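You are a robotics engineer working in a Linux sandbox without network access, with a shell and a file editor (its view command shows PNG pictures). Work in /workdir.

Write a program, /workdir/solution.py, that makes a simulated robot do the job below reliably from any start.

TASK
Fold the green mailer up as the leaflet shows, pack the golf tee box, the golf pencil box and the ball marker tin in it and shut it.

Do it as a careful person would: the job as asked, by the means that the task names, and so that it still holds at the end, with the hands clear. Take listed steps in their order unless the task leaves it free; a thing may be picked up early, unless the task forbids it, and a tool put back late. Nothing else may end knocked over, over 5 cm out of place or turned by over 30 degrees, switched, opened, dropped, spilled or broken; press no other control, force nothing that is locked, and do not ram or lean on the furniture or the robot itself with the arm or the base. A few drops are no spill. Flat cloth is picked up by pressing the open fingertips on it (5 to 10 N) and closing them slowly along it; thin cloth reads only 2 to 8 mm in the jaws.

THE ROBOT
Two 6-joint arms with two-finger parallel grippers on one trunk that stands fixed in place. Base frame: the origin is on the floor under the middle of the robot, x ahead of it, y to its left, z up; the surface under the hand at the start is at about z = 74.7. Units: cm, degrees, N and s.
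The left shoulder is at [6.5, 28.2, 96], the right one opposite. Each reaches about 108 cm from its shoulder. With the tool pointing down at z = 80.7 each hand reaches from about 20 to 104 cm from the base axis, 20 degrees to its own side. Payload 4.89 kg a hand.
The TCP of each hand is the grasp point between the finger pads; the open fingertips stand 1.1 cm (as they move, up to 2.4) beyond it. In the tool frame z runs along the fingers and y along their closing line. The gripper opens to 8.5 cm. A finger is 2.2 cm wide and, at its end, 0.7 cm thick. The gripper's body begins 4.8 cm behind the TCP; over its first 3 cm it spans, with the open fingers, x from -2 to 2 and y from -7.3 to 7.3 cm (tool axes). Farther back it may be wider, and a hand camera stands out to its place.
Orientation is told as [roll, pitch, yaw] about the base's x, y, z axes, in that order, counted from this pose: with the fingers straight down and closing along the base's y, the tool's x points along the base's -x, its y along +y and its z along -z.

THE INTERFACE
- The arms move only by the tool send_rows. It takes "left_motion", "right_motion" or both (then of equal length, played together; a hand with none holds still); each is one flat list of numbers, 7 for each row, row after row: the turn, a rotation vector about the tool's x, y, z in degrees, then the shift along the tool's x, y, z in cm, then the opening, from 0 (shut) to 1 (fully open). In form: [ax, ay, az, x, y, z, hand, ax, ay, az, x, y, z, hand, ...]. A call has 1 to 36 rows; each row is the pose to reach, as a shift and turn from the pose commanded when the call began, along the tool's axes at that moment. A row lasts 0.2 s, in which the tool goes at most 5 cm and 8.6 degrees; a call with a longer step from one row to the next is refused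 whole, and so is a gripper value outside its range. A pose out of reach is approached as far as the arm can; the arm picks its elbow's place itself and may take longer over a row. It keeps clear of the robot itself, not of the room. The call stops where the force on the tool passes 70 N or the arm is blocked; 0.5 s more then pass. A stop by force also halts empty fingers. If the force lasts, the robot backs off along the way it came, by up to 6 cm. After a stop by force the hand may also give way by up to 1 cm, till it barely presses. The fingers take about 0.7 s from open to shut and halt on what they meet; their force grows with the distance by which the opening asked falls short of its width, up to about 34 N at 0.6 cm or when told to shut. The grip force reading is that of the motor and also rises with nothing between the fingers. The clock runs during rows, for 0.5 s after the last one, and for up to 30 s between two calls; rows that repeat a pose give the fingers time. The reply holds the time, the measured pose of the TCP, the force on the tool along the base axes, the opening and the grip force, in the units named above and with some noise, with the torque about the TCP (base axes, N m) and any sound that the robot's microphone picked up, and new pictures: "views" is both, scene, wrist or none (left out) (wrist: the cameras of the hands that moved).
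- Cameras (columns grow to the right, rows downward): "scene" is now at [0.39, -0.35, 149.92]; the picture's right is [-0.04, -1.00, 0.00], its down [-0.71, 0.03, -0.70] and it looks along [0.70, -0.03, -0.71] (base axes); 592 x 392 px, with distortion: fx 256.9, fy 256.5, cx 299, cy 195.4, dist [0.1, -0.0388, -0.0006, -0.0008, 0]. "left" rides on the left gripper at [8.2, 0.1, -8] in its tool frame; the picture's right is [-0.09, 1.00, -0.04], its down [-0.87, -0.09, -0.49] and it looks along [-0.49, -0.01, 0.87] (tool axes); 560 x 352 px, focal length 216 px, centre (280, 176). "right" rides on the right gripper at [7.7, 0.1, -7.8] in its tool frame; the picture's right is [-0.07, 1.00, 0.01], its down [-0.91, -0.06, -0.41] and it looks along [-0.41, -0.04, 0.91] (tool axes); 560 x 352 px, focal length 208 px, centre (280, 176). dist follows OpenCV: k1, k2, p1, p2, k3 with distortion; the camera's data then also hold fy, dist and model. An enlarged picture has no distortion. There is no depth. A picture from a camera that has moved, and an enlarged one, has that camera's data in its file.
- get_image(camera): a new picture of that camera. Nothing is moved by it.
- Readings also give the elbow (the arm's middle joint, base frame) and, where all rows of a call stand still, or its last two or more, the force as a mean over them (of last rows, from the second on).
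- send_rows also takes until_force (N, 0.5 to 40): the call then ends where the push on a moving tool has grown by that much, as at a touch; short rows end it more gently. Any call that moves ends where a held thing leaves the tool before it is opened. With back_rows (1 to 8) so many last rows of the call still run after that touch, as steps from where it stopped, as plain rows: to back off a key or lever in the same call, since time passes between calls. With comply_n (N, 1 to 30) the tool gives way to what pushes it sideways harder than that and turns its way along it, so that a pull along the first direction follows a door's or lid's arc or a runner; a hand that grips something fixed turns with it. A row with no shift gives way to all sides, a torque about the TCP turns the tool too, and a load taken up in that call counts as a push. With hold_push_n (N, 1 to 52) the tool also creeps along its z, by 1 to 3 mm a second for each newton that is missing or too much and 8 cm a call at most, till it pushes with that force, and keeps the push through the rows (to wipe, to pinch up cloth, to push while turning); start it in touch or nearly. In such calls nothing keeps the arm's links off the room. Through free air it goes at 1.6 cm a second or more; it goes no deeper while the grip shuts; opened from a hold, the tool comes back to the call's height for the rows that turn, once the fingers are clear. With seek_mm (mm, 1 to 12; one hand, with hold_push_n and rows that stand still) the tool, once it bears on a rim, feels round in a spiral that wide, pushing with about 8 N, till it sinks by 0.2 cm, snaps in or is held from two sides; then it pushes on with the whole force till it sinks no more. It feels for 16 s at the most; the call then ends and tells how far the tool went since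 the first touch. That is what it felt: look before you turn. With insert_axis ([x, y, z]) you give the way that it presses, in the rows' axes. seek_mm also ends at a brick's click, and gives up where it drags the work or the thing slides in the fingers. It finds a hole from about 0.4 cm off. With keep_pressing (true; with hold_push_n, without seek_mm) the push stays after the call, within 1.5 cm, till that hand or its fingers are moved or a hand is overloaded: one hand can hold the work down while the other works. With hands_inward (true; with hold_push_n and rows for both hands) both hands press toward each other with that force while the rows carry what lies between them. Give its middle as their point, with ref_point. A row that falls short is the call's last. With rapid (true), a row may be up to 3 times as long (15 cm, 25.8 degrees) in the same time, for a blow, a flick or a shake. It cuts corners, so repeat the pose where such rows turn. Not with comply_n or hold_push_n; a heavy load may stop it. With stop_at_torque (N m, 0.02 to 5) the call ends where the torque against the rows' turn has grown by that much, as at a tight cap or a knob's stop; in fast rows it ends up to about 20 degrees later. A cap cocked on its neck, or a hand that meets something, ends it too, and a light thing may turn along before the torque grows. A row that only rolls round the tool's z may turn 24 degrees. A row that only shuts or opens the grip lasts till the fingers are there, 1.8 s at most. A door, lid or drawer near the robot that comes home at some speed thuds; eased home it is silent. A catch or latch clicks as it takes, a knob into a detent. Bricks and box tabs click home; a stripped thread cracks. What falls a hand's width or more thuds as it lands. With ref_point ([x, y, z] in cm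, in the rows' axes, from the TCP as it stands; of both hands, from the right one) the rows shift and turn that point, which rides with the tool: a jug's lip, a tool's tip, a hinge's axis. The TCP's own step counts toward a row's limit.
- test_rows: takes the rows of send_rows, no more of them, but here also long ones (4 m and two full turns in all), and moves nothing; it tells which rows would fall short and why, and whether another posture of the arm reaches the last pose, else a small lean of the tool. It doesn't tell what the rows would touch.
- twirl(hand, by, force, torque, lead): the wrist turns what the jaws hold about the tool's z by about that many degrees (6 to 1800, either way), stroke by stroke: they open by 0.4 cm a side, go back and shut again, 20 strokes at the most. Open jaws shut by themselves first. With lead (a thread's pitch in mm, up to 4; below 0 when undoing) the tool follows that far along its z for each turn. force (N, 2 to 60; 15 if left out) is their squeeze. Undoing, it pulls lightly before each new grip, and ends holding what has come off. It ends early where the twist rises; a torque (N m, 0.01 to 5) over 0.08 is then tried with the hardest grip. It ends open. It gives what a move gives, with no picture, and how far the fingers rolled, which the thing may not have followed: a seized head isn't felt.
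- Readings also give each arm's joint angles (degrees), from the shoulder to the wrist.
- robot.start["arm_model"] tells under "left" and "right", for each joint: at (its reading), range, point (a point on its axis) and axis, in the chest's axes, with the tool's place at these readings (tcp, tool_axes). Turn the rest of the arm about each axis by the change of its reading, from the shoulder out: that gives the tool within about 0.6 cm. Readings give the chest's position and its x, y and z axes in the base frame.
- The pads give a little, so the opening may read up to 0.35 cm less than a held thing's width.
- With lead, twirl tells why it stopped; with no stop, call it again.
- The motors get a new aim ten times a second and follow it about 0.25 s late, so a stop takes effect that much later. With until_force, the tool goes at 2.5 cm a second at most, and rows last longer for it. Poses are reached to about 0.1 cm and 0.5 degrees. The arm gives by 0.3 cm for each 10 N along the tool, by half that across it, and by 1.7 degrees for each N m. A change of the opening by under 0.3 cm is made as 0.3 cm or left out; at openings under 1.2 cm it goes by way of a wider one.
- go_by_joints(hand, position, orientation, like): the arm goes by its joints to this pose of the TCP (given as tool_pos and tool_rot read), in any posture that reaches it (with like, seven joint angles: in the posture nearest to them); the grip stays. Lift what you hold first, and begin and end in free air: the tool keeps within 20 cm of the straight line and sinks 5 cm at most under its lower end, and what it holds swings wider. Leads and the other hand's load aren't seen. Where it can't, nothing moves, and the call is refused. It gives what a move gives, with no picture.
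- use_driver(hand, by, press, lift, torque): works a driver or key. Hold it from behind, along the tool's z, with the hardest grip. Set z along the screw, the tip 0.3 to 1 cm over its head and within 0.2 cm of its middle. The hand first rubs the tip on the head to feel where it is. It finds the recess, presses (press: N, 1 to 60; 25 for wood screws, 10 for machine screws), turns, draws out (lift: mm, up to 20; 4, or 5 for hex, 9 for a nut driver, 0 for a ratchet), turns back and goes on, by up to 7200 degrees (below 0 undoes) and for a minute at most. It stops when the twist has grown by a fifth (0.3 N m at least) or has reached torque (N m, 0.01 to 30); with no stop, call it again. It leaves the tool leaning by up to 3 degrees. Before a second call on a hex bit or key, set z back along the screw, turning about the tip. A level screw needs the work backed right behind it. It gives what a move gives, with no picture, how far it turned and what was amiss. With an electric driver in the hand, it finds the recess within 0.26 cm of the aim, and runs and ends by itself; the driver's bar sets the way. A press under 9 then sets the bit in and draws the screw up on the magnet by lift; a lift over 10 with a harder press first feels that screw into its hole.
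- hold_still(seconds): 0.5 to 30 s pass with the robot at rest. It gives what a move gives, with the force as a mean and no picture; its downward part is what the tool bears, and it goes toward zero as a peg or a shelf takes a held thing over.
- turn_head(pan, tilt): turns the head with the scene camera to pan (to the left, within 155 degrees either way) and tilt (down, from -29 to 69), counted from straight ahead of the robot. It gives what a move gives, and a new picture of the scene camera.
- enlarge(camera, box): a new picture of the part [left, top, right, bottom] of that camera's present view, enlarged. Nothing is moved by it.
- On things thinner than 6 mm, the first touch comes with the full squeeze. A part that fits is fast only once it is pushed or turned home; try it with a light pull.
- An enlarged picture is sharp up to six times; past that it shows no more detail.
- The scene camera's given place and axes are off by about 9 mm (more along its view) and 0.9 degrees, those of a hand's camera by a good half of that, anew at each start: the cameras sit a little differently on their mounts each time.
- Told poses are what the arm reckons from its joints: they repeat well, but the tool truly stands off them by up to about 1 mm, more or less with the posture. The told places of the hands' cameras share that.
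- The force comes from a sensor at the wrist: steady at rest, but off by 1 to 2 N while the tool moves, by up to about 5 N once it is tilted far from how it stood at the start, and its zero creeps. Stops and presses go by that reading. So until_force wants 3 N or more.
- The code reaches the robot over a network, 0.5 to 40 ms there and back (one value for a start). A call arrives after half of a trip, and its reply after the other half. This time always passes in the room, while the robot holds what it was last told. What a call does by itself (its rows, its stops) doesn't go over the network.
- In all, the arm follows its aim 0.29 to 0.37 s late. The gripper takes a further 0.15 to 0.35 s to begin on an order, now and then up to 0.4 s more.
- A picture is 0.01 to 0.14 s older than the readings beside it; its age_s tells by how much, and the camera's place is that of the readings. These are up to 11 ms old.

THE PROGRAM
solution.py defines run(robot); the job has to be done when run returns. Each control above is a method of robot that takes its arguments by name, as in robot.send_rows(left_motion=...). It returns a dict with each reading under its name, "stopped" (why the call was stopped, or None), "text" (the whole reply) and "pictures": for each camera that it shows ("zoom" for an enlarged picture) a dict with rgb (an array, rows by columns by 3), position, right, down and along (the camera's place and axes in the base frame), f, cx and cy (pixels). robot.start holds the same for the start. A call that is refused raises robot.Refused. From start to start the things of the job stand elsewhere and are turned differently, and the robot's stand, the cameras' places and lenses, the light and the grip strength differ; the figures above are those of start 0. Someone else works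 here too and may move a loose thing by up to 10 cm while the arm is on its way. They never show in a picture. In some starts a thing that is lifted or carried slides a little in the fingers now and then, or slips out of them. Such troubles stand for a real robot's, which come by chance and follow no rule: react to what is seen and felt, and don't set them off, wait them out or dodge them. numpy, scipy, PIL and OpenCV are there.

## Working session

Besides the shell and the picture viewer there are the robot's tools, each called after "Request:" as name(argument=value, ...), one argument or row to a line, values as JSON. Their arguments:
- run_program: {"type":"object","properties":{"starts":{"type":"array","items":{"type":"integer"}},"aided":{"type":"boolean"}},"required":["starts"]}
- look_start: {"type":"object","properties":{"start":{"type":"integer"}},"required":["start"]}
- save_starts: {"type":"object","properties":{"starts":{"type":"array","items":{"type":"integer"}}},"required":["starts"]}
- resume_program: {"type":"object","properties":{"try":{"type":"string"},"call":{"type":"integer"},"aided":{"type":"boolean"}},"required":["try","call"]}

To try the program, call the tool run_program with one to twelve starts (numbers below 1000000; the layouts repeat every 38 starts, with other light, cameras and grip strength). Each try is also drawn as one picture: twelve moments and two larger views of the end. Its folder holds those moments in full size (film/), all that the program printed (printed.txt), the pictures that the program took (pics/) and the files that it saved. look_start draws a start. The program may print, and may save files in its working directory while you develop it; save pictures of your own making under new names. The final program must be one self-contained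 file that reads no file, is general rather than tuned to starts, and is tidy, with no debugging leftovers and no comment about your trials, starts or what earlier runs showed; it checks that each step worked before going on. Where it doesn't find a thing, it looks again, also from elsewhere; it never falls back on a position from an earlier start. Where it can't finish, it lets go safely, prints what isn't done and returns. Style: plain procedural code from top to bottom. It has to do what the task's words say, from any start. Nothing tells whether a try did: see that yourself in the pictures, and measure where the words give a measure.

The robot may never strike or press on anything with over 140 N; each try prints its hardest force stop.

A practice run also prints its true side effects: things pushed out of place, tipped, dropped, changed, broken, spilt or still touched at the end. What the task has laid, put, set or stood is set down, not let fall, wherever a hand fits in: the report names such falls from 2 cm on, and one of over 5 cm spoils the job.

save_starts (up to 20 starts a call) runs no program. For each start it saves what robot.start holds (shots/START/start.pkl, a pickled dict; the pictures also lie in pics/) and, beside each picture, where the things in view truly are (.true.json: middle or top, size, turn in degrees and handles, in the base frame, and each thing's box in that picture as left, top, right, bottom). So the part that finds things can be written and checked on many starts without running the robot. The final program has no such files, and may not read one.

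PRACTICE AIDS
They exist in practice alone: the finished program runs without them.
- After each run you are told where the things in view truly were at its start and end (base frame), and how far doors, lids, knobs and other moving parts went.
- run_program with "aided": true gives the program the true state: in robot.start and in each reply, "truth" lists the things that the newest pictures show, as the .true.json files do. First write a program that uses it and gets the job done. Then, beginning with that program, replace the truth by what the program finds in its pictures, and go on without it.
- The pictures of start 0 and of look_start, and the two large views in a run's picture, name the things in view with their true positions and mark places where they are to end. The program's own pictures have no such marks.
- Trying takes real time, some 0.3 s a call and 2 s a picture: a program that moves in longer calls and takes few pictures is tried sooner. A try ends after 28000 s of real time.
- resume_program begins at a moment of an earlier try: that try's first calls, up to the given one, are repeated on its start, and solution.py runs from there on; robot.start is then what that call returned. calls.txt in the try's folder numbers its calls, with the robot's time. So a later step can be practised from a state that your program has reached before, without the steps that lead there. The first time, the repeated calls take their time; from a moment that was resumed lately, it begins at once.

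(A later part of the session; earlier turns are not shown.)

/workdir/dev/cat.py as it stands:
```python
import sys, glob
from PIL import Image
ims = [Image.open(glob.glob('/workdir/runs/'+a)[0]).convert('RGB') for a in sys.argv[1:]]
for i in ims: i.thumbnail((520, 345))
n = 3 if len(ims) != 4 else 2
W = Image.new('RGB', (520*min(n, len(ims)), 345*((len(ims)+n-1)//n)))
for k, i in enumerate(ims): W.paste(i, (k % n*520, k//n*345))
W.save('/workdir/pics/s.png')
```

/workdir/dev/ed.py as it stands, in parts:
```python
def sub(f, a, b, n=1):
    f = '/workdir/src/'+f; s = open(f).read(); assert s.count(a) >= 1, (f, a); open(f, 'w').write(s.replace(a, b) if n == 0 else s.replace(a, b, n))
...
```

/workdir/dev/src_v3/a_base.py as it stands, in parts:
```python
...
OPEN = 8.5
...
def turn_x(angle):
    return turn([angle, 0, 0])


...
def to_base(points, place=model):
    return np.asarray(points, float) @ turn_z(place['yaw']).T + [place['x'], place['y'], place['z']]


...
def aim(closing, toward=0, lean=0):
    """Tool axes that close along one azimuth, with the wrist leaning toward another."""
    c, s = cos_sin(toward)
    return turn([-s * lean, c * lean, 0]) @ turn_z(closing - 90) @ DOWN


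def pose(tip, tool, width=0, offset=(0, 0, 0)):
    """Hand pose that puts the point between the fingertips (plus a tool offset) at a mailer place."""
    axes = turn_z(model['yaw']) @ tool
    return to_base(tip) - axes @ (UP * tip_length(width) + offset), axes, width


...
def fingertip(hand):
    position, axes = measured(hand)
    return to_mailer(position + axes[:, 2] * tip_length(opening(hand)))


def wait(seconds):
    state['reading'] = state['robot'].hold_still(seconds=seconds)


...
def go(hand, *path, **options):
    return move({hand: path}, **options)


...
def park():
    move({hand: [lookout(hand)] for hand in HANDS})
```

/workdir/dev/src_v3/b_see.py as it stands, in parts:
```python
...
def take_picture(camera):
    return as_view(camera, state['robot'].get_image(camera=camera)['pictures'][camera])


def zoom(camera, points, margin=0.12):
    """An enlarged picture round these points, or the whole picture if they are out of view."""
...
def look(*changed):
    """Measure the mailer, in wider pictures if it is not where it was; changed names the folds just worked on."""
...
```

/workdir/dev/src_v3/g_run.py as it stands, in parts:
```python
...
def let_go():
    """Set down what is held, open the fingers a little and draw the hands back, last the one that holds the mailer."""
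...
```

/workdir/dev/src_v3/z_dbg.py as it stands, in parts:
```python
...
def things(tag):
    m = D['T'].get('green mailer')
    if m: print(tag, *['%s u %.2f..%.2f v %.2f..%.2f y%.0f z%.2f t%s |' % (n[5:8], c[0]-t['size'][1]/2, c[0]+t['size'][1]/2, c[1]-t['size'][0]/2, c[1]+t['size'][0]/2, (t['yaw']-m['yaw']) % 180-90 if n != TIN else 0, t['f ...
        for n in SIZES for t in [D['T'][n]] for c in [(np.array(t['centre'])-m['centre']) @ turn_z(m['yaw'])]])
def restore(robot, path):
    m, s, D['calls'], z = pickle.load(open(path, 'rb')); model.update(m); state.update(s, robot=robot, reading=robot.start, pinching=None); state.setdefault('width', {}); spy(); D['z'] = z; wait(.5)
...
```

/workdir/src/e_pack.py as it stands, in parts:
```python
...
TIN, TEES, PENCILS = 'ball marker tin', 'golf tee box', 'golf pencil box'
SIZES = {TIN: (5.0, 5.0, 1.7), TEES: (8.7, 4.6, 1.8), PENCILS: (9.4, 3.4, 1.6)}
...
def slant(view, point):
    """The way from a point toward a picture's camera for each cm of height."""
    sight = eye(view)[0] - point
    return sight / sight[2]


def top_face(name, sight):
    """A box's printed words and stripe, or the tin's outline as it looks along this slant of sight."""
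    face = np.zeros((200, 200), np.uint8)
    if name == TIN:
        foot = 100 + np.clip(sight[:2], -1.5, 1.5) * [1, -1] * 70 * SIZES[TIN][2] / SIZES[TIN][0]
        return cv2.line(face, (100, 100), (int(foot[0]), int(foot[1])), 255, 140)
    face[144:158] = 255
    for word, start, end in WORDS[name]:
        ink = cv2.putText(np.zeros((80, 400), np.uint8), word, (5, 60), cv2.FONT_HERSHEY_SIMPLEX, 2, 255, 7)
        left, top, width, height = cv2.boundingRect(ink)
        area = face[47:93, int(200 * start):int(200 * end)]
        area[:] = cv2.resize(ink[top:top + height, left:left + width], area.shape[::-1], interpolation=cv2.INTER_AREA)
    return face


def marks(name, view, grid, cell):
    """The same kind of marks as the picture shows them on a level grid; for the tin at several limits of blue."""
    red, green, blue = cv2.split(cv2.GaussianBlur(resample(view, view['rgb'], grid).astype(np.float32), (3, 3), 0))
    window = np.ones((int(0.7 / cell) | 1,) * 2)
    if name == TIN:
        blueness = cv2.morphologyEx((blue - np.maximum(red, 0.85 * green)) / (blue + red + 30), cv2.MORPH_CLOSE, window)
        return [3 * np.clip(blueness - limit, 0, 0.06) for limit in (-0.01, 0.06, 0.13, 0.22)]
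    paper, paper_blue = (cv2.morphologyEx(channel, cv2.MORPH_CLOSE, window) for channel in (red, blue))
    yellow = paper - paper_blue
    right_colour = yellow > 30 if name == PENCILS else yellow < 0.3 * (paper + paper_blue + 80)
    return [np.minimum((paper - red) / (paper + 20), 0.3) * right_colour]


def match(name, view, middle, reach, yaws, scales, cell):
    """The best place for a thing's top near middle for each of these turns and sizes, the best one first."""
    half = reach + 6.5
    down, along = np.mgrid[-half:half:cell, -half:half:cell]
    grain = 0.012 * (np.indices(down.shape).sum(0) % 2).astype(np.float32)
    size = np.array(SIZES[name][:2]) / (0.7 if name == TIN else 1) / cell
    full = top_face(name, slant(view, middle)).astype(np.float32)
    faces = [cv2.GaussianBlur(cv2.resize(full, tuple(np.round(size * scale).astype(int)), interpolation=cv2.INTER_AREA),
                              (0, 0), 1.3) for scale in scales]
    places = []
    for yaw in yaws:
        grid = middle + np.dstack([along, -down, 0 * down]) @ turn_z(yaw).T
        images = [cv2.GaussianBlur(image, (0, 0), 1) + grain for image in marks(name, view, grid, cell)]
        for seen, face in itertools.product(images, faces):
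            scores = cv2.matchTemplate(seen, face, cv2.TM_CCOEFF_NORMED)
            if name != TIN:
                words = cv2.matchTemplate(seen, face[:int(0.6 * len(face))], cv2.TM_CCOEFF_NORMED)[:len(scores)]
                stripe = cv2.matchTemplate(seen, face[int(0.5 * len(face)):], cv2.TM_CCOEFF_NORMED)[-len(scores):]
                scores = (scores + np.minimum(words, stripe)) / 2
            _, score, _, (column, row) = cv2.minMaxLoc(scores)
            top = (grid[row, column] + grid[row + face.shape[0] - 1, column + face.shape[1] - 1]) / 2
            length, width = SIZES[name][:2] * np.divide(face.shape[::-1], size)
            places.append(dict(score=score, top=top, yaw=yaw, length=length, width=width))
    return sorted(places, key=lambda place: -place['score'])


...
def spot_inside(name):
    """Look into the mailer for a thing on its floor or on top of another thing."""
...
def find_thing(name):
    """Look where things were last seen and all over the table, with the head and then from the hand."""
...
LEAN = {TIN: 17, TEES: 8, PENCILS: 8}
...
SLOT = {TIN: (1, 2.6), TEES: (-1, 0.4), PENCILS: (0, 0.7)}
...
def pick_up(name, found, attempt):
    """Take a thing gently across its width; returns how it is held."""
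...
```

View /workdir/pics/s.png

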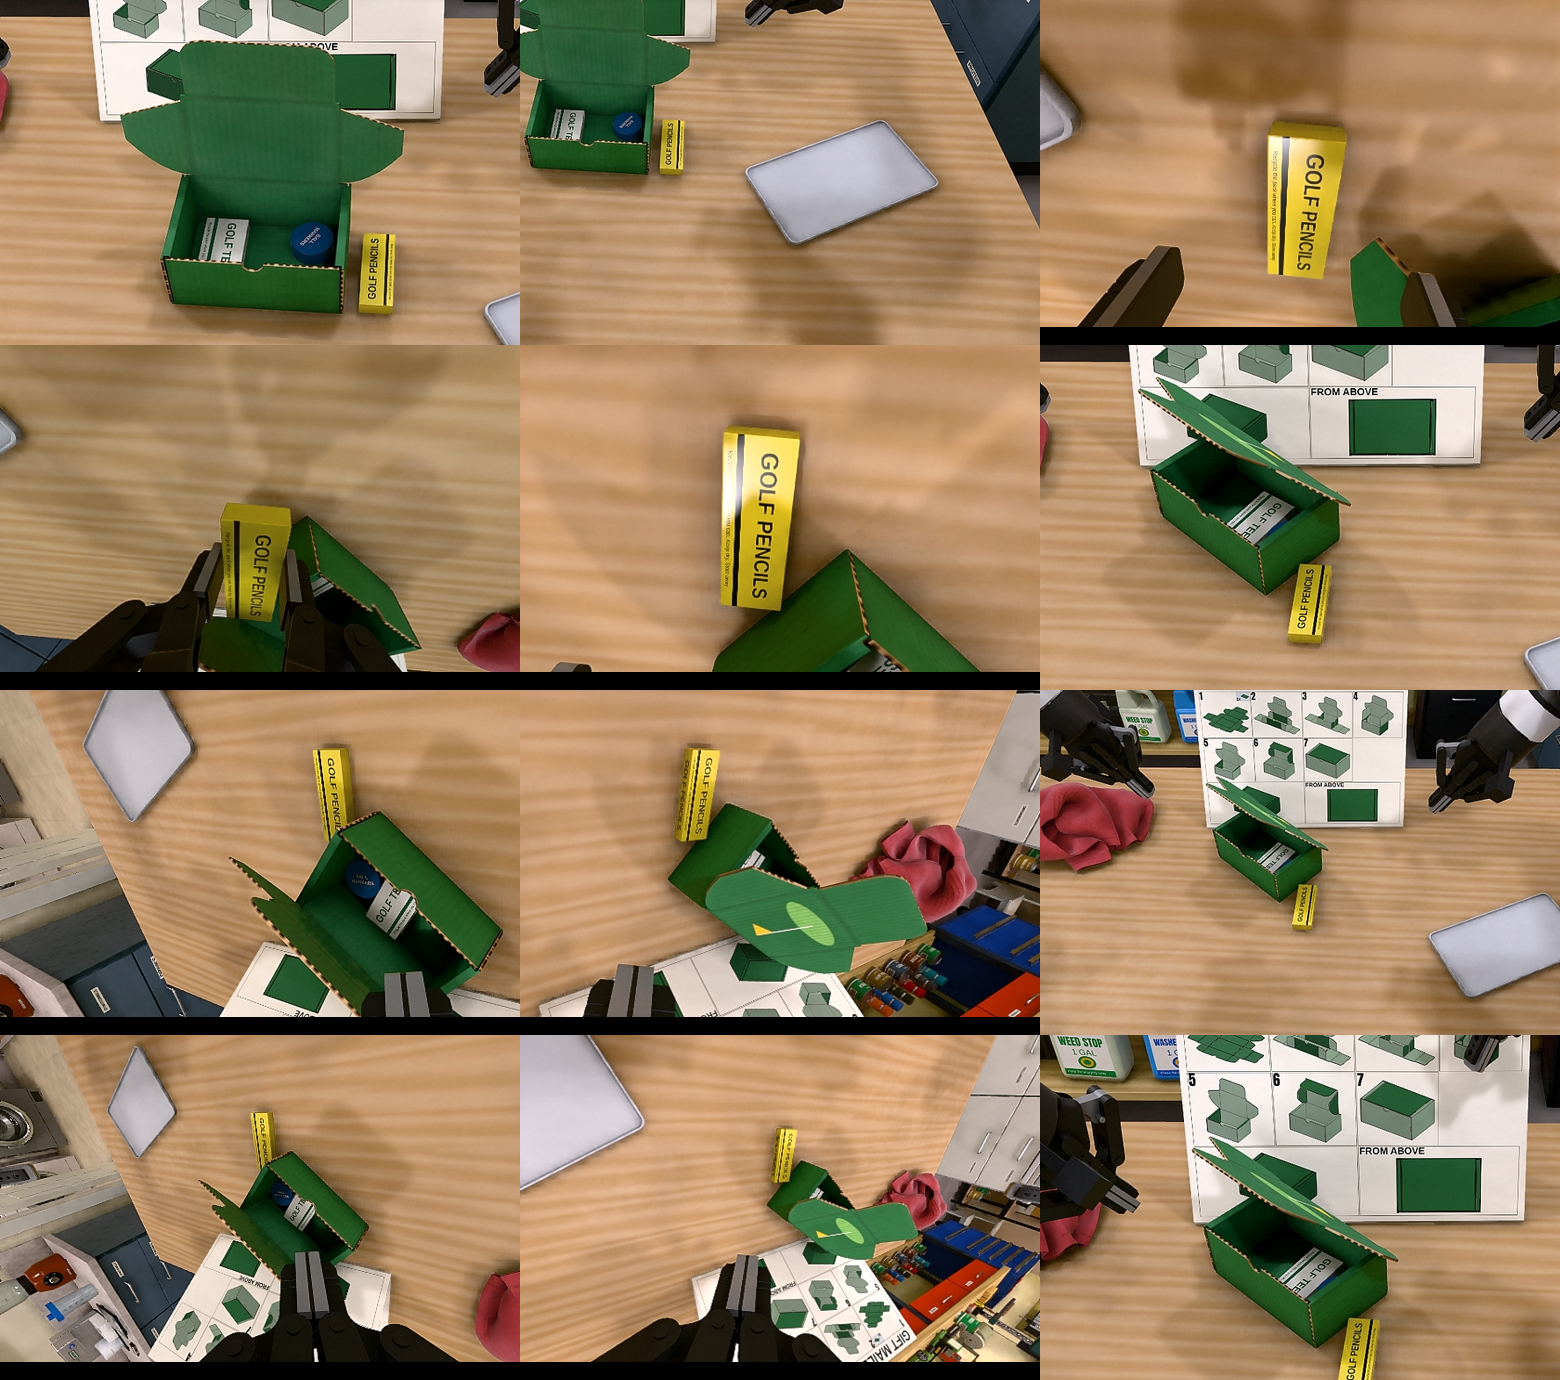

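```bash
cd /workdir; cat dev/r11.py; echo ------; cat dev/r9.py; echo ------; cat src/z_dbg.py; cat dev/b.sh; grep -n "DBG" src/*.py | cut -c1-170; python3 dev/ends.py 077; ls -d runs/0[6-7]*_start* | tr '\n' ' '
```

```text
def run(robot):
    state.clear()
    state.update(robot=robot, reading=robot.start, clicks=0, pinching=None, stage='walls', lens={}, locked={}, seen={}, width={})
    model.clear()
    model.update({key: 0.0 for key in [*PANELS, *PLACE]}, z=75.0)
    for hand in HANDS:
        state[hand] = (*measured(hand), min(OPEN, opening(hand)))
        state['lens'][hand] = dict(robot.start['pictures'][hand], camera=hand, hand=measured(hand))
    spy()
    place_blank(); park(); wait(.5)
    rng = np.random.default_rng(int(abs(model['z']) * 1000))
    for name in SIZES: find_thing(name)
    names = list(SIZES)
    for k, name in enumerate(names):
        home = state['seen'][name]['top'].copy()
        for cycle in range(5):
            for attempt in range(cycle > 0, 6):
                try:
                    found = find_thing(name)
                    t = D['T'][name]
                    print('TRY', name, cycle, attempt, '#%d' % D['calls'], 'tilt', t['tilt'], 'z %.1f' % (t['centre'][2] - D['z']))
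                    held = pick_up(name, found, attempt)
                    if holds_thing(): break
                    raise RuntimeError('lost at the lift')
                except RuntimeError as e:
                    print('ERR', e); let_go(); park(); wait(.5)
            else:
                print('FAILED', name, D['T'][name]); break
            p, a, w = state['right']
            top = state['seen'][name]['top']
            if cycle < 4:
                other = state['seen'][names[k + 1] if k == 1 else names[2]]['top'] if k < 2 else home
                goal = other + (home - other) * rng.uniform(0, 0.6) + rng.normal(0, 0.7 if k < 2 else 4, 3)
                d = (goal - top) * [1, 1, 0] + UP * (home[2] - top[2])
                go('right', (p + d * [0, 0, 1] * (d[2] > 0), a, w), (p + d * [1, 1, d[2] > 0], turn_z(rng.normal(0, 10)) @ a, w), step=2)
                go('right', *[(*state['right'][:2], OPEN)] * 4)
            else:
                go('right', pose([22, 0, 7], aim(180, 270, 8), w), pose([5.5 * (k - 1), -1, 4], aim(180, 270, 8), w), step=2)
            let_go(); park(); wait(.5)
            if cycle == 4: state['seen'][name]['top'] = to_base([5.5 * (k - 1), 0, 2])
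------
def run(robot):
    restore(robot, '/workdir/runs/066_start24123/st130.pkl')
    for hand in ('right', 'left'):
        work('lock the %s side' % hand, lambda attempt: fold_side(hand, attempt),
             lambda: hand + ' inner wall' in state['locked'], side_folds(hand))
------

# ---- debugging
import pickle, builtins
np.set_printoptions(precision=2, suppress=True, linewidth=200)
D = dict(calls=0, T={}, fresh=[], n=0)
def print(*a):
    with open('log.txt', 'a') as f: f.write(' '.join(' '.join(str(x) for x in a).split()) + '\n')
def note(r):
    tr = r.get('truth') or []
    for t in tr: D['T'][t['name'].replace('green mailer ', '').replace('lid wing', 'wing').replace(' flap', '')] = dict(t, at=D['calls'])
    for l in r.get('text', '').split('\n'):
        if 'heard' in l or 'short' in l: print('  >>#%d' % D['calls'], l[:230])
    if r.get('stopped') and 'held thing' not in r['stopped'] and D.get('warn', 1): print('  STOP#%d' % D['calls'], r['stopped'][:90])
class Spy:
    def __init__(s, r): s.r = r; s.Refused = r.Refused
    def __getattr__(s, k):
        def f(**a):
            r = getattr(s.r, k)(**a); D['calls'] += 1; D['warn'] = a.get('until_force', 99) > 5; note(r); return r
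        return f
def spy(): note(state['robot'].start); state['robot'] = Spy(state['robot']); D['z'] = D['T'].get('green mailer', {}).get('foot_top_z', [0])[0]
def short(n): return ''.join(w[0] for w in n.split()).upper()
def fresh(): return {k: t for k, t in D['T'].items() if t['at'] > D['calls']-3}
def show(tag):
    s = '%s #%d' % (tag, D['calls'])
    if tag.startswith('=='): D['phase'] = tag[3:-2]
    else:
        for h in HANDS: s += ' %s%.2f F%s' % (h[0].upper(), opening(h), ','.join('%.0f' % x for x in force(h)))
        m = D['T'].get('green mailer')
        if m: s += ' M%s,%.0f t%s' % (','.join('%.1f' % x for x in to_mailer(m['centre'])[:2]), m['yaw']-model['yaw'], m['tilt'])
        s += ' ' + ' '.join('%s=%.0f' % (short(n), t['now']) for n, t in fresh().items() if t['at'] == D['calls'] and abs(t.get('now', 0)) > 2.5 and (abs(t['now']-90) > 5.5 or n in ('lid', 'tuck')))
    print(s)
def compare(tag, views):
    m = D['T'].get('green mailer'); T = fresh()
    s = '%s #%d t%.0f at %s ag %.2f' % (tag, D['calls'], state['reading']['time'], ','.join('%.1f' % model[k] for k in PLACE), agreement(views, model))
    if m: s += ' err %s,%.1f z%.2f' % (','.join('%.2f' % x for x in to_mailer(m['centre'])[:2]), m['yaw']-model['yaw'], D['z']-model['z'])
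    for n in PANELS:
        t = T.get(n, {}).get('now', model[n])
        if abs(t-model[n]) > 4 or 5 < abs(t) < 85 or t > 95: s += ' %s=%.0f' % (short(n), model[n]) + ('/%.0f' % t if n in T else '')
    print(s); pickle.dump((dict(model), {k: v for k, v in state.items() if k not in ('robot', 'reading')}, D['calls'], D['z']), open('st%03d.pkl' % D['calls'], 'wb'))
    ims = []
    for v in views:
        im = v['rgb'].copy(); d = draw(v, model, im.shape[1::-1]); im[cv2.Canny((d*127+128).astype('u1'), 100, 200) > 0] = (255, 0, 255); k = 350/im.shape[0]
        ims.append(cv2.resize(im, (int(im.shape[1]*k), 350), interpolation=cv2.INTER_AREA))
    cv2.imwrite('fit%03d.jpg' % D['calls'], np.hstack(ims)[..., ::-1])
def keep(tag, views, *a):
    pickle.dump(([{k: x for k, x in v.items() if k not in ('green', 'known', 'tint')} for v in views], dict(model), a, fresh(), {k: v for k, v in state.items() if 'tint' in k}), open('%s%03d.pkl' % (tag, D['calls']), 'wb'))
def snap(): zoom('scene', to_base([(-20, -10, 0), (20, -10, 0), (-20, 10, 15), (20, 10, 15)]), 0)
def things(tag):
    m = D['T'].get('green mailer')
    if m: print(tag, *['%s u %.2f..%.2f v %.2f..%.2f y%.0f z%.2f t%s |' % (n[5:8], c[0]-t['size'][1]/2, c[0]+t['size'][1]/2, c[1]-t['size'][0]/2, c[1]+t['size'][0]/2, (t['yaw']-m['yaw']) % 180-90 if n != TIN else 0, t['foot_top_z'][0]-D['z'], t['tilt'])
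        for n in SIZES for t in [D['T'][n]] for c in [(np.array(t['centre'])-m['centre']) @ turn_z(m['yaw'])]])
def restore(robot, path):
    m, s, D['calls'], z = pickle.load(open(path, 'rb')); model.update(m); state.update(s, robot=robot, reading=robot.start, pinching=None); state.setdefault('width', {}); spy(); D['z'] = z; wait(.5)
def told(name, tag, f, view):
    t = D['T'].get(name); s = ' %s #%d %.2f at %s %.0f LW %.1f,%.1f' % (tag, D['calls'], f['score'], to_mailer(f['top'])[:2], (f['yaw']-model['yaw']) % 180, f['length'], f['width'])
    if t: s += ' err %s %.0f true %s age %d' % (to_mailer([*t['centre'][:2], t['foot_top_z'][1]])-to_mailer(f['top']), (t['yaw']-f['yaw']+90) % 180-90 if name != TIN else 0, t['size'][:2], D['calls']-t['at']) + (' tilt %s' % t['tilt'] if t['tilt'] else '')
    print(s); im = view['rgb'].copy()
    q = f['top'] + np.array([(-1, -1, 0), (1, -1, 0), (1, 1, 0), (-1, 1, 0)])*[f['length']/2, f['width']/2, 0] @ turn_z(f['yaw']).T
    cv2.polylines(im, [project(view, q).astype('i4')], True, (255, 0, 255)); cv2.imwrite('it%03d.jpg' % D['calls'], im[..., ::-1]); keep('it', [view], name, t, f)
def log_rows(r):
    with open('rows.pkl', 'ab') as f: pickle.dump((D.get('phase'), {h: [(to_mailer(p), turn_z(-model['yaw']) @ a, w) for p, a, w in r[h]] for h in r}), f)
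#!/bin/bash
cd /workdir/src; cat [a-g]_*.py z_dbg.py "$@" > ../solution.py; python3 -m py_compile ../solution.py
src/a_base.py:145:    log_rows(whole)  #DBG
src/b_see.py:274:    keep('cal', views)  #DBG
src/b_see.py:280:    compare('cal', views)  #DBG
src/b_see.py:300:    keep('look', views, changed)  #DBG
src/b_see.py:307:    compare('look', views)  #DBG
src/b_see.py:327:    show('confirm %s' % np.round([seen[k] - model[k] for k in PLACE], 2))  #DBG
src/c_place.py:140:    compare('hover', views)  #DBG
src/c_place.py:151:    show('touch %s z %.2f %s' % (np.round(heights, 2), model['z'], corners.tolist()))  #DBG
src/c_place.py:153:    show('caged')  #DBG
src/c_place.py:156:    show('slid')  #DBG
src/c_place.py:164:        show('via %s' % np.round(plan_slide(goal, inside, clearance)).tolist())  #DBG
src/d_fold.py:17:    show('press %s' % (fingertip(hand) - tip))  #DBG
src/d_fold.py:49:    show('pinched')  #DBG
src/d_fold.py:67:    show('dragged')  #DBG
src/d_fold.py:109:    show('hook z %.2f d %.2f f %.1f' % (z, depth, load))  #DBG
src/d_fold.py:131:    show('over')  #DBG
src/d_fold.py:165:        show('under'); snap()  #DBG
src/d_fold.py:170:        show('72'); snap()  #DBG
src/d_fold.py:177:    show('130')  #DBG
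src/d_fold.py:179:    show('154'); snap()  #DBG
src/d_fold.py:201:        show('ear')  #DBG
src/d_fold.py:220:    show('nudged')  #DBG
src/d_fold.py:239:        show('roll')  #DBG
src/d_fold.py:244:    show('up')  #DBG
src/d_fold.py:270:    show('over')  #DBG
src/d_fold.py:273:    show('w2.5')  #DBG
src/d_fold.py:274:    if D.get('fail') and not attempt: raise RuntimeError('test')  #DBG
src/d_fold.py:277:    show('w0')  #DBG
src/d_fold.py:282:        show('slide %.1f' % z)  #DBG
src/d_fold.py:285:    snap()  #DBG
src/d_fold.py:293:        show('top clicks %d' % state['clicks'])  #DBG
src/e_pack.py:83:    told(name, view['camera'], found, view)  #DBG
src/e_pack.py:200:        print('  rise %.2f miss %.2f' % (rise, miss), 'slant', slant(seen['view'], seen['top']))  #DBG
src/e_pack.py:250:    show('gripped %.2f %.1fN c%.2f h%.0f s%.1f' % (depth, state['reading']['right_grasp_force'], grip, heading, shift))  #DBG
src/e_pack.py:254:    print(' lifted', force('right'), D['T'].get('gift tray', {}).get('centre'), D['T'].get('gift tray', {}).get('tilt'))  #DBG
src/e_pack.py:296:        show('down %.2f/%.2f u %.2f v %.2f' % (z, floor, u, v))  #DBG
src/e_pack.py:315:        show('pushed')  #DBG
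src/e_pack.py:324:        show('== pack %s %d' % (name, attempt))  #DBG
src/e_pack.py:330:            show('TROUBLE'); snap()  #DBG
src/f_lid.py:16:    show('wing')  #DBG
src/f_lid.py:43:    show('tuck')  #DBG
src/f_lid.py:75:        show('tucked'); snap()  #DBG
src/f_lid.py:85:    show('shut %.2f' % fingertip('left')[2])  #DBG
src/g_run.py:23:        show('TROUBLE'); snap()  #DBG
src/g_run.py:34:        show('== move the mailer %d' % _)  #DBG
src/g_run.py:52:        show('== %s %d' % (name, attempt))  #DBG
src/g_run.py:89:    spy()  #DBG
src/g_run.py:98:        things('packed')  #DBG
runs/061_start15206 runs/061_start30 runs/061_start37 runs/062_start30 runs/063_start37 runs/064_start11475 runs/064_start15659 runs/064_start19901 runs/064_start24123 runs/064_start28319 runs/064_start32551 runs/064_start36772 runs/064_start40994 runs/064_start45188 runs/064_start49057 runs/064_start52858 runs/064_start56697 runs/065_start24123 runs/066_start24123 runs/067_start24123 runs/068_start0 runs/068_start31 runs/068_start37 runs/068_start6 runs/068_start9 runs/069_start9 runs/070_start9 runs/071_start9 runs/072_start9 runs/073_start9 runs/074_start9 runs/075_start37 runs/076_start24123 runs/077_start120317 runs/077_start148165 runs/077_start176043 runs/077_start203893 runs/077_start231750 runs/077_start259608 runs/077_start287438 runs/077_start315293 runs/077_start343140 runs/077_start371008 runs/077_start64631 runs/077_start92491 
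```

View /workdir/pics/s.png

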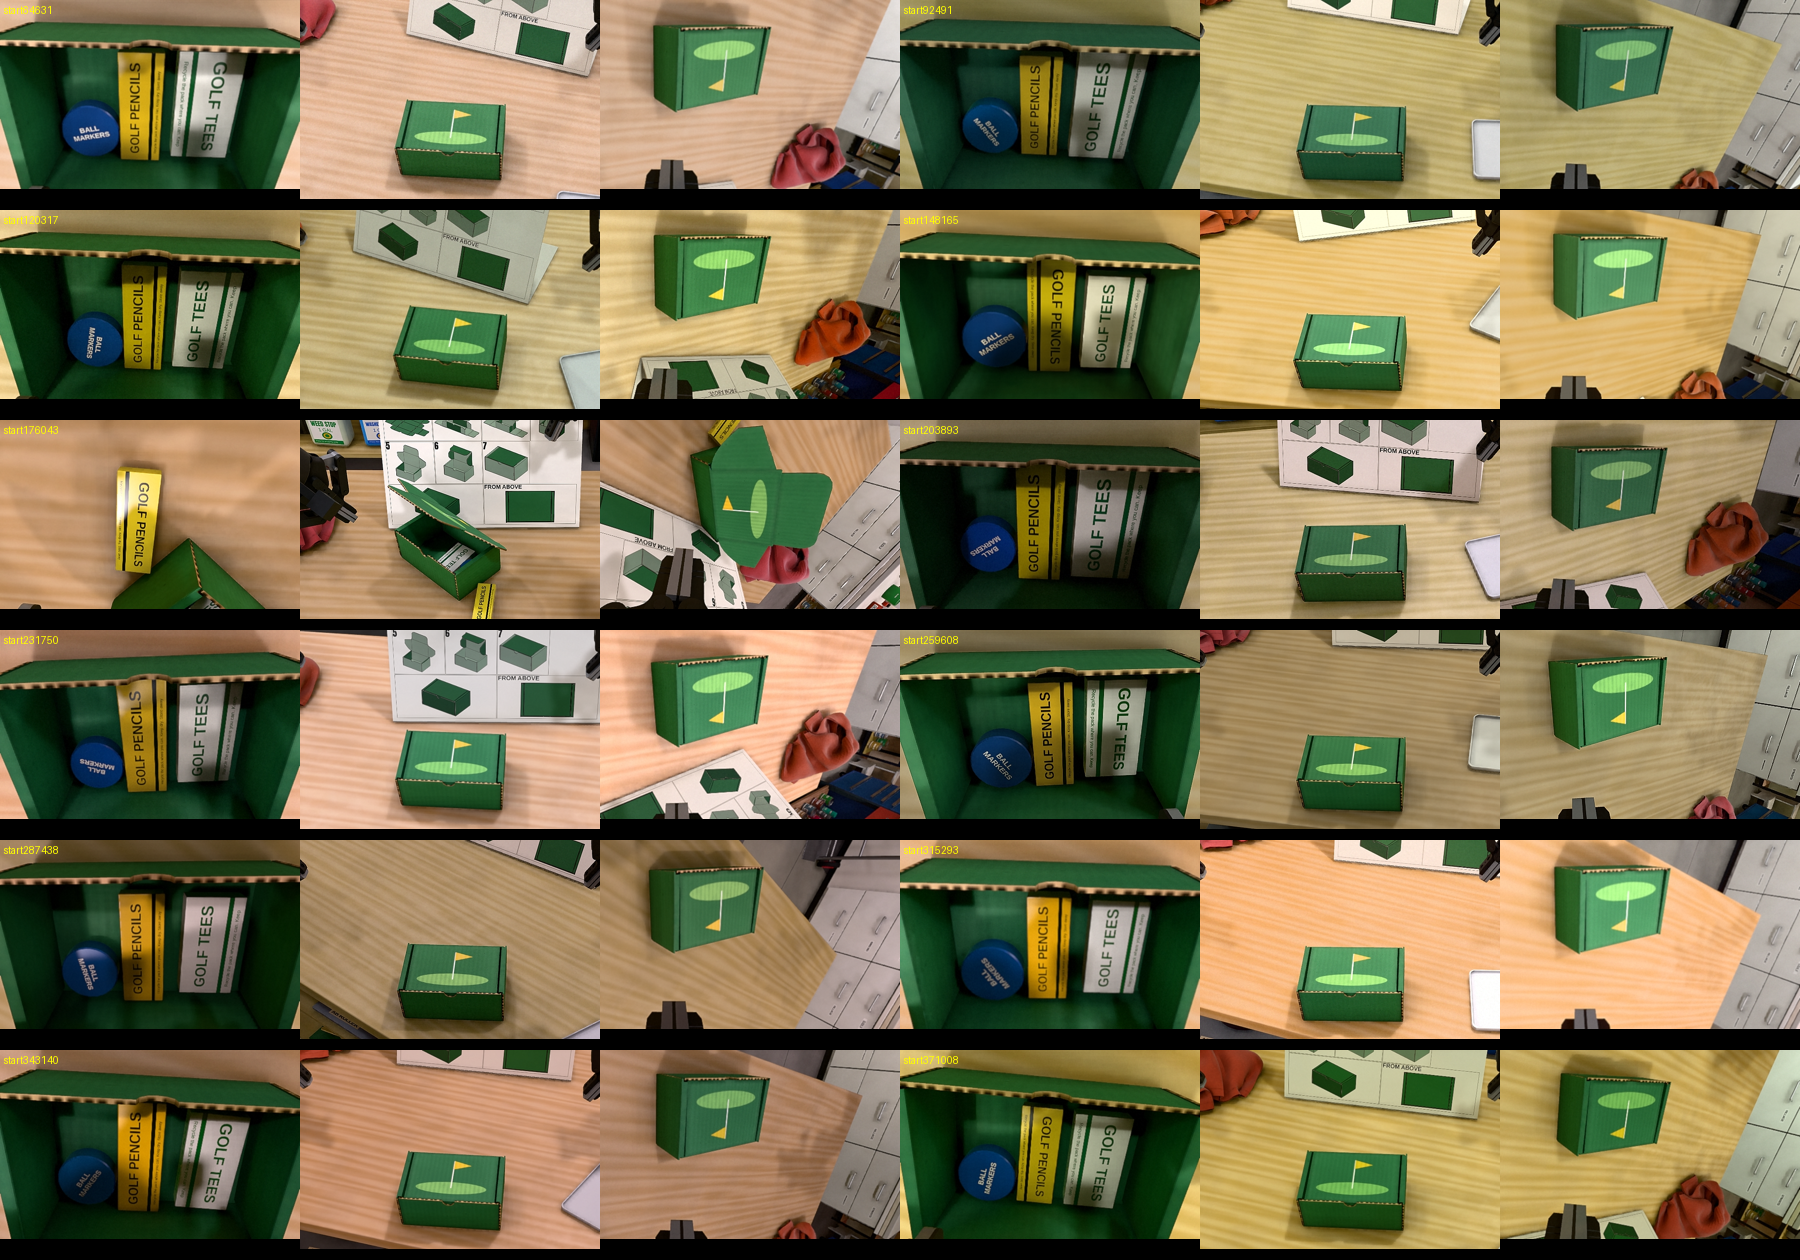

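```bash
cd /workdir; for r in 061_start15206 061_start30 061_start37 062_start30 063_start37 075_start37 076_start24123; do echo $r $(ls runs/$r | grep '^st' | tr '\n' ' '); grep -h "== pack" runs/$r/log.txt | tr '\n' ';'; echo; tail -1 runs/$r/calls.txt; done; grep -n "send_rows" runs/077_start64631/calls.txt | wc -l; grep -v "^ *>>" runs/061_start30/log.txt | tail -42 | cut -c1-150 | head -14
```

```text
061_start15206 st006.pkl st025.pkl st044.pkl st080.pkl st090.pkl st108.pkl st126.pkl st158.pkl st185.pkl st195.pkl st225.pkl st262.pkl st294.pkl st308.pkl st322.pkl st338.pkl st358.pkl
== pack ball marker tin 0 #198;== pack golf tee box 0 #225;== pack golf pencil box 0 #262;
358 846.4 s enlarge
061_start30 st006.pkl st025.pkl st044.pkl st081.pkl st091.pkl st109.pkl st127.pkl st158.pkl st185.pkl st195.pkl st225.pkl st259.pkl st292.pkl st306.pkl st320.pkl st335.pkl st354.pkl
== pack ball marker tin 0 #198;== pack golf tee box 0 #225;== pack golf pencil box 0 #259;
354 839.8 s enlarge
061_start37 st006.pkl st025.pkl st044.pkl st081.pkl st091.pkl st109.pkl st127.pkl st160.pkl st187.pkl st197.pkl st227.pkl st257.pkl st262.pkl st274.pkl st306.pkl st318.pkl st350.pkl st362.pkl st394.pkl st406.pkl st438.pkl st450.pkl st482.pkl st494.pkl
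== pack ball marker tin 0 #200;== pack golf tee box 0 #227;== pack golf tee box 1 #274;== pack golf tee box 2 #318;== pack golf tee box 3 #362;== pack golf tee box 4 #406;== pack golf tee box 5 #450;
496 958.2 s send_rows
062_start30

50 114.6 s enlarge
063_start37 st228.pkl st257.pkl st290.pkl
== pack ball marker tin 0 #201;== pack golf tee box 0 #228;== pack golf pencil box 0 #257;
290 638.1 s enlarge
075_start37

263 449.3 s send_rows
076_start24123 st164.pkl st191.pkl

191 473.4 s enlarge
246
== pack golf tee box 0 #225
scene #226 0.90 at [26.63 11.25] 146 LW 8.5,4.3 err [ 0.26 -0.27 0.15] -0 true [8.5, 4.6] age 0
right #229 0.90 at [26.79 11.02] 145 LW 8.5,4.3 err [ 0.1 -0.05 0.15] 0 true [8.5, 4.6] age 0
right #232 0.81 at [26.64 11.07] 145 LW 8.7,4.6 err [ 0.25 -0.1 0.15] 0 true [8.5, 4.6] age 0
before [ 0.49 -0.22 1.2 ] [0.09, -0.02, 0.0] 5.8
gripped 1.30 10.3N c4.10 h325 s1.0 #241 L0.00 F0,-1,0 R4.48 F0,0,1 M0.1,-0.0,0 t0
lifted [0.32 0.69 0.5 ] [0.05, 0.09, -0.01] 4.48
right #245 0.88 at [-1.58 -0.28] 90 LW 8.5,4.3 err [-0.02 -0.11 -0.15] 0 true [8.5, 4.6] age 0
down 0.90/0.80 u -1.50 v -1.10 #246 L0.00 F-0,0,0 R4.48 F-0,0,2 M0.1,-0.0,0 t0
pushed #249 L0.00 F0,0,-0 R3.44 F1,0,0 M0.1,-0.0,0 t0
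right #254 0.91 at [-4.73 0.37] 90 LW 8.5,4.3 err [ 0.04 -0.25 0.15] 0 true [8.5, 4.6] age 0
look #259 t597 at 66.1,14.8,-88.1 ag 0.93 err 0.13,-0.06,0.1 z0.05 LWT=84/92 LIW=95/88 RWT=84/91 RIW=95/88
== pack golf pencil box 0 #259
scene #260 0.93 at [34.61 10.12] 88 LW 9.2,3.2 err [ 0.37 -0.13 0.05] -0 true [9.2, 3.3] age 0grep: runs/062_start30/log.txt: No such file or directory
```

```bash
cd /workdir && cat > dev/r12.py <<'EOF'
def drop_at(name, u, v=None):
    held = pick_up(name, find_thing(name), 0)
    tool = turn_x(LEAN[name]) @ aim(180)
    v = max(SLOT[name][1] - 0.9, -0.1) - held['shift'] - 0.5 if v is None else v
    at = lambda u, z, w=held['grip']: pose([u, v, z], tool, w)
    go('right', at(22, fingertip('right')[2]), at(17, 9.5), at(u, 9.5), step=2)
    go('right', *[at(u, 9.5, held['grip'] + 1.5)] * 4)
    let_go(); look(); things('dropped')
def run(robot):
    restore(robot, '/workdir/runs/061_start30/st195.pkl')
    for name in SIZES: find_thing(name)
    drop_at(TIN, 10.3); drop_at(TEES, 7); drop_at(PENCILS, 9.6)
    spot_inside(TEES); park()
    go('right', pose([22, 4, 18], aim(180, 270, 0), OPEN)); wait(.5); take_picture('right'); park(); wait(.5); things('end')
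    zoom('scene', to_base([(-12, -12, 0), (32, -12, 0), (-12, 10, 5), (32, 10, 5)]), 0)
EOF
dev/b.sh ../dev/r12.py
```

```text
(no output)
```

Request:
resume_program(
  try="061_start30",
  call=195,
  aided=true,
)

```text
start 30: the program ran to its end; ended at 609 s after 78 calls; force stops 0; side effects: gift tees was dropped, not set down; gift markers was dropped, not set down; golf tee box was let fall 8 cm into its place; ball marker tin was let fall 8 cm into its place; picture: runs/078_start30/film.png
truly, at the start (base frame, cm): green mailer middle [79.5, 28.0, 76.0], turned -105.0 degrees; golf tee box middle [77.9, -11.7, 77.2], turned 57.0 degrees; green mailer inside top [79.9, 27.8, 76.1], turned -105.0 degrees; golf pencil box middle [77.2, -19.8, 77.1], turned 179.0 degrees; ball marker tin middle [81.3, -28.1, 77.1], turned 42.0 degrees; green mailer front wall middle [70.6, 30.4, 76.0], turned to 0.0 degrees (shut 90.0, open 0.0); green mailer right front ear middle [67.8, 19.7, 76.0], turned to -0.0 degrees (shut 90.0, open 0.0); green mailer left front ear middle [73.6, 41.0, 76.0], turned to -0.0 degrees (shut 90.0, open 0.0); green mailer right outer wall middle [76.2, 15.9, 76.0], turned to -0.0 degrees (shut 90.0, open 0.0); green mailer right wall top middle [75.2, 12.1, 76.0], turned to 0.0 degrees (shut 90.0, open 0.0); green mailer left outer wall middle [82.8, 40.0, 76.0], turned to -0.0 degrees (shut 90.0, open 0.0); gift tray middle [79.5, -20.1, 76.3], turned 176.0 degrees; green mailer right inner wall middle [74.1, 8.3, 76.0], turned to 0.0 degrees (shut 90.0, open 0.0); green mailer left wall top middle [83.9, 43.9, 76.0], turned to 0.0 degrees (shut 90.0, open 0.0); green mailer left inner wall middle [84.9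, 47.6, 76.0], turned to 0.0 degrees (shut 90.0, open 0.0); green mailer back wall middle [88.5, 25.5, 76.0], turned to -0.0 degrees (shut 90.0, open 0.0)
truly, at the end (base frame, cm): 
truly, parts that move: green mailer front wall turns from 90 (shut) to 0 (open) degrees: 0 at the start, 0 to 140.4 on the way, 90 at the end; green mailer right front ear turns from 90 (shut) to 0 (open) degrees: -0 at the start, -10.9 to 150.4 on the way, 89.5 at the end; green mailer left front ear turns from 90 (shut) to 0 (open) degrees: -0 at the start, -10.9 to 149.6 on the way, 89.5 at the end; green mailer right outer wall turns from 90 (shut) to 0 (open) degrees: -0 at the start, -0 to 90.3 on the way, 89.6 at the end; green mailer right wall top turns from 90 (shut) to 0 (open) degrees: 0 at the start, 0 to 97.9 on the way, 91 at the end; green mailer left outer wall turns from 90 (shut) to 0 (open) degrees: -0 at the start, -0.4 to 90.3 on the way, 89.6 at the end; green mailer right inner wall turns from 90 (shut) to 0 (open) degrees: 0 at the start, 0 to 110.6 on the way, 88.5 at the end; green mailer left wall top turns from 90 (shut) to 0 (open) degrees: 0 at the start, 0 to 98 on the way, 91.9 at the end
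```

```bash
cd /workdir && grep "dropped\|end\|gripped" runs/078_start30/log.txt | cut -c1-220; fs=$(ls runs/078_start30/pics/*.png | tail -7 | sed 's#runs/##'); python3 dev/cat.py $(echo $fs | cut -d' ' -f1,3,4,5,6,7)
```

```text
gripped 1.19 25.6N c3.80 h270 s0.0 #209 L0.00 F-0,-1,0 R5.01 F-1,0,2 M0.1,-0.0,-0 t0
dropped mar u 7.65..12.65 v -1.25..3.75 y0 z9.10 t0 | tee u 24.70..29.30 v 6.71..15.21 y55 z0.40 t0 | pen u 33.42..36.72 v 5.38..14.58 y-3 z0.40 t0 |
gripped 1.24 7.7N c4.17 h324 s1.0 #229 L0.00 F-0,-0,-0 R4.48 F0,-0,1 M0.2,-0.1,-0 t0
dropped mar u 7.65..12.65 v -1.25..3.75 y0 z9.10 t0 | tee u 24.70..29.30 v 6.71..15.21 y55 z0.40 t0 | pen u 33.42..36.72 v 5.38..14.58 y-3 z0.40 t0 |
gripped 0.79 9.7N c2.92 h267 s1.5 #249 L0.00 F0,-1,0 R3.28 F-0,1,1 M0.2,-0.1,-0 t0
dropped mar u 7.65..12.65 v -1.25..3.75 y0 z9.10 t0 | tee u 24.70..29.30 v 6.71..15.21 y55 z0.40 t0 | pen u 33.42..36.72 v 5.38..14.58 y-3 z0.40 t0 |
end mar u 7.65..12.65 v -1.25..3.75 y0 z9.10 t0 | tee u 24.70..29.30 v 6.71..15.21 y55 z0.40 t0 | pen u 33.42..36.72 v 5.38..14.58 y-3 z0.40 t0 |
```

View /workdir/pics/s.png

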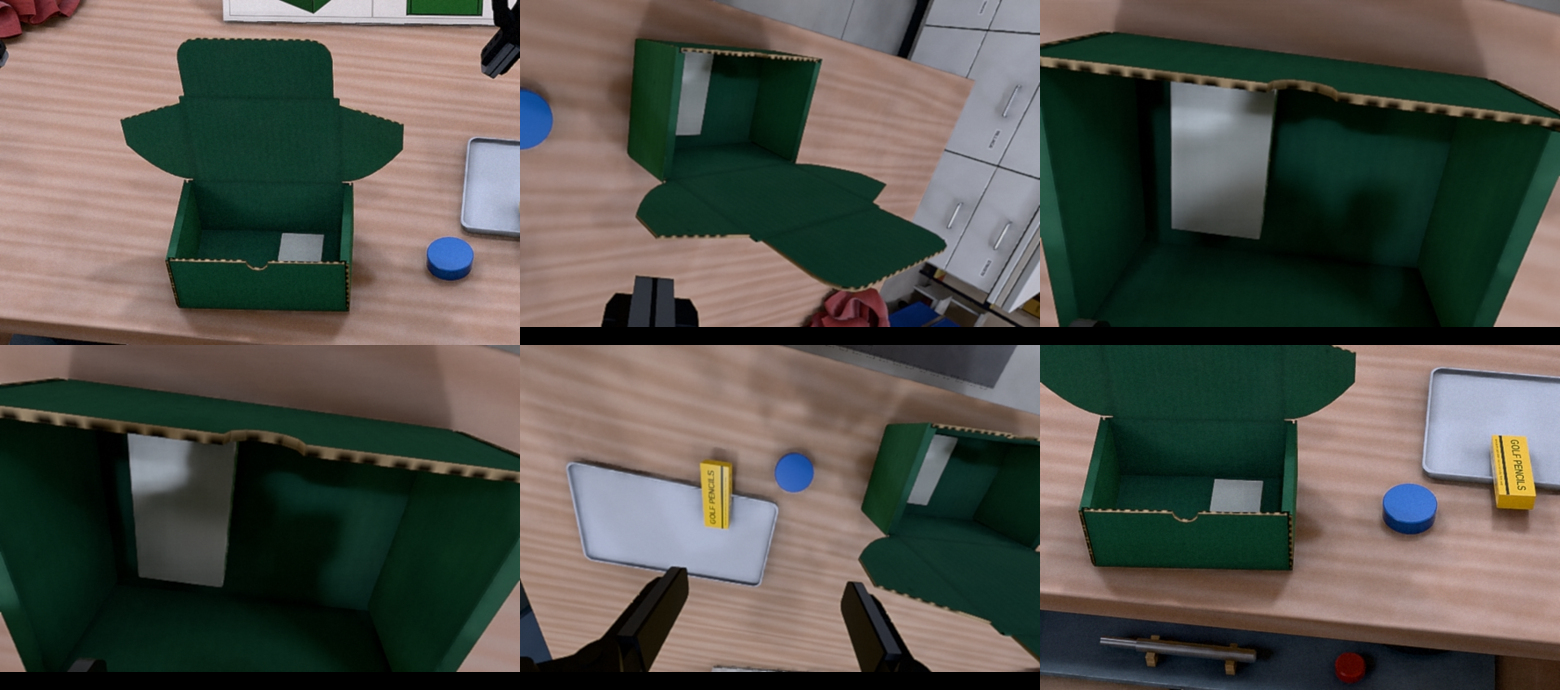

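```bash
cd /workdir/dev && cat ed.py; cat > /tmp/e2.py <<'EOF'
exec(open('ed.py').read())
sub(P, '''def top_face(name, sight):
    """A box's printed words and stripe, or the tin's outline as it looks along this slant of sight."""
    face = np.zeros((200, 200), np.uint8)
''', '''def top_face(name, sight, plain):
    """A box's printed words and stripe or its plain outline, or the tin's outline along this slant of sight."""
    face = np.zeros((200, 200), np.uint8)
    if plain:
        return cv2.rectangle(face, (30, 30), (169, 169), 255, -1)
''')
sub(P, '''def marks(name, view, grid, cell):''', '''def marks(name, view, grid, cell, plain):''')
sub(P, '''    paper, paper_blue = (''', '''    if plain and name == TEES:
        return [np.clip(np.minimum(red, blue) / (np.max([red, green, blue], axis=0) + 15), limit, limit + 0.15) for limit in (0.55, 0.7)]
    if plain:
        return [np.clip((np.minimum(red, green) - blue) / (green + blue + 30), limit, limit + 0.15) for limit in (0.25, 0.4)]
    paper, paper_blue = (''')
sub(P, "def match(name, view, middle, reach, yaws, scales, cell):", "def match(name, view, middle, reach, yaws, scales, cell, plain=False):")
sub(P, '''(0.7 if name == TIN else 1) / cell
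    full = top_face(name, slant(view, middle))''', '''(0.7 if plain or name == TIN else 1) / cell
    full = top_face(name, slant(view, middle), plain)''')
sub(P, "marks(name, view, grid, cell)]", "marks(name, view, grid, cell, plain)]")
sub(P, '''            if name != TIN:
                words''', '''            if name != TIN and not plain:
                words''')
EOF
python3 /tmp/e2.py; grep -n "def spot(" -A22 ../src/e_pack.py; ls ../runs/078_start30 | tr '\n' ' '; ls ../runs/078_start30/pics | grep png | tail -14 | tr '\n' ' '; ls . | tr '\n' ' '; sed -n 1,30p t15.py
```

```text
def sub(f, a, b, n=1):
    f = '/workdir/src/'+f; s = open(f).read(); assert s.count(a) >= 1, (f, a); open(f, 'w').write(s.replace(a, b) if n == 0 else s.replace(a, b, n))
def block(f, a, b, new):
    f = '/workdir/src/'+f; s = open(f).read(); i = s.index(a); j = s.index(b, i) if b else len(s); open(f, 'w').write(s[:i]+new+s[j:])
A, B, C, Df, P, L, G, Z = 'a_base.py b_see.py c_place.py d_fold.py e_pack.py f_lid.py g_run.py z_dbg.py'.split()
77:def spot(name, view, middle, reach):
78-    """Search a picture for a thing whose top lies at the height of middle; None if it is not there."""
79-    steps = np.arange(0.9, 1.11, 0.02)
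80-    if name == TIN:
81-        found = match(name, view, match(name, view, middle, reach, [0], [1], 0.16)[0]['top'], 0, [0], steps, 0.07)[0]
82-    else:
83-        guesses = match(name, view, middle, reach, range(0, 360, 6), [0.95, 1.05], 0.16)[:8]
84-        guesses += match(name, view, guesses[0]['top'], 4, guesses[0]['yaw'] + np.array([174, 180, 186]), [0.95, 1.05], 0.16)[:1]
85-        found = max((match(name, view, guess['top'], 0, guess['yaw'] + np.array([-2, 2]), steps[1::2], 0.1)[0]
86-                     for guess in guesses), key=lambda guess: guess['score'])
87-        found = match(name, view, found['top'], 0, found['yaw'] + np.arange(-3, 4, 1.5),
88-                      [(a, b) for a in steps for b in (0.94, 1, 1.06)], 0.07)[0]
89-    told(name, view['camera'], found, view)  #DBG
90-    return dict(found, view=view) if found['score'] > LEAST_SCORE[name] else None
91-
92-
93-def spot_near(name, camera, middle, reach):
94-    area = middle + (reach + 5) * np.array([(1, 0, 0), (-1, 0, 0), (0, 1, 0), (0, -1, 0)])
95-    return spot(name, zoom(camera, area, 0), middle, reach)
96-
97-
98-def spot_inside(name):
99-    """Look into the mailer for a thing on its floor or on top of another thing."""
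calls.txt film film.png fit219.jpg fit239.jpg fit260.jpg it197.jpg it197.pkl it198.jpg it198.pkl it199.jpg it199.pkl it200.jpg it200.pkl it203.jpg it203.pkl it206.jpg it206.pkl it220.jpg it220.pkl it223.jpg it223.pkl it226.jpg it226.pkl it240.jpg it240.pkl it243.jpg it243.pkl it246.jpg it246.pkl it263.jpg it263.pkl it266.jpg it266.pkl log.txt look219.pkl look239.pkl look260.pkl pics printed.txt rows.pkl solution.py st219.pkl st239.pkl st260.pkl 265_zoom.png 277_zoom.png 278_zoom.png 279_zoom.png 280_zoom.png 283_zoom.png 286_zoom.png 299_zoom.png 300_zoom.png 301_zoom.png 304_zoom.png 307_zoom.png 311_right.png 315_zoom.png NOTES.md b.sh cat.py chk.py e1.py e2.py e3.py e4.py e5.py ed.py ends.py f1.py f2.py f3.py f4.py f5.py f6.py feas.py feas2.py feas3.py final.sh final_v1.py final_v2.py final_v3.py fits.py geom.py keys.pkl keys.py last.sh lib0.py lib1.py lid.py logs.sh mk.sh r1.py r10.py r11.py r12.py r2.py r3.py r4.py r5.py r6.py r7.py r8.py r9.py rect.py sheet.py src_v1 src_v2 src_v3 steps.py sum.py sweep.py t1.py t10.py t11.py t12.py t13.py t14.py t15.py t16.py t2.py t3.py t4.py t5.py t6.py t7.py t8.py t9.py top.py util.py import json,glob,numpy as np
def load(d):
    T={}
    for f in glob.glob(d+'/pics/*.true.json'):
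        j=json.load(open(f))
        for t in (j if isinstance(j,list) else j.get('things',j.get('truth'))): T[t['name']]=t
    return T
T=load('shots/37')
for n in ('gift tray','golf tee box','golf pencil box','ball marker tin'): print(T[n])
L={}
for d in sorted(glob.glob('shots/*'),key=lambda d:int(d.split('/')[1])):
    s=int(d.split('/')[1]); L.setdefault(s%38,{}).update(load(d))
def R(a): a=np.radians(a); return np.array([[np.cos(a),-np.sin(a)],[np.sin(a),np.cos(a)]])
for l in sorted(L):
    T=L[l]; tr=T.get('gift tray')
    if not tr: print(l,'no tray'); continue
    s='%2d tray %s z%.2f '%(l,tr['size'],tr['foot_top_z'][1]-tr['foot_top_z'][0])
    for n in ('golf tee box','golf pencil box','ball marker tin'):
        t=T[n]; c=(np.array(t['centre'][:2])-tr['centre'][:2])@R(tr['yaw'])
        a=(t['yaw']-tr['yaw']+90)%180-90
        ext=np.abs(R(a))@np.array(t['size'][:2])/2 if 'tin' not in n else np.array(t['size'][:2])/2
        s+='| %s %s a%3d gap %s over %.2f '%(n[5:8],t['size'],a,np.round(np.array(tr['size'][:2])/2-np.abs(c)-ext,1),t['foot_top_z'][1]-tr['foot_top_z'][1])
    print(s)
```

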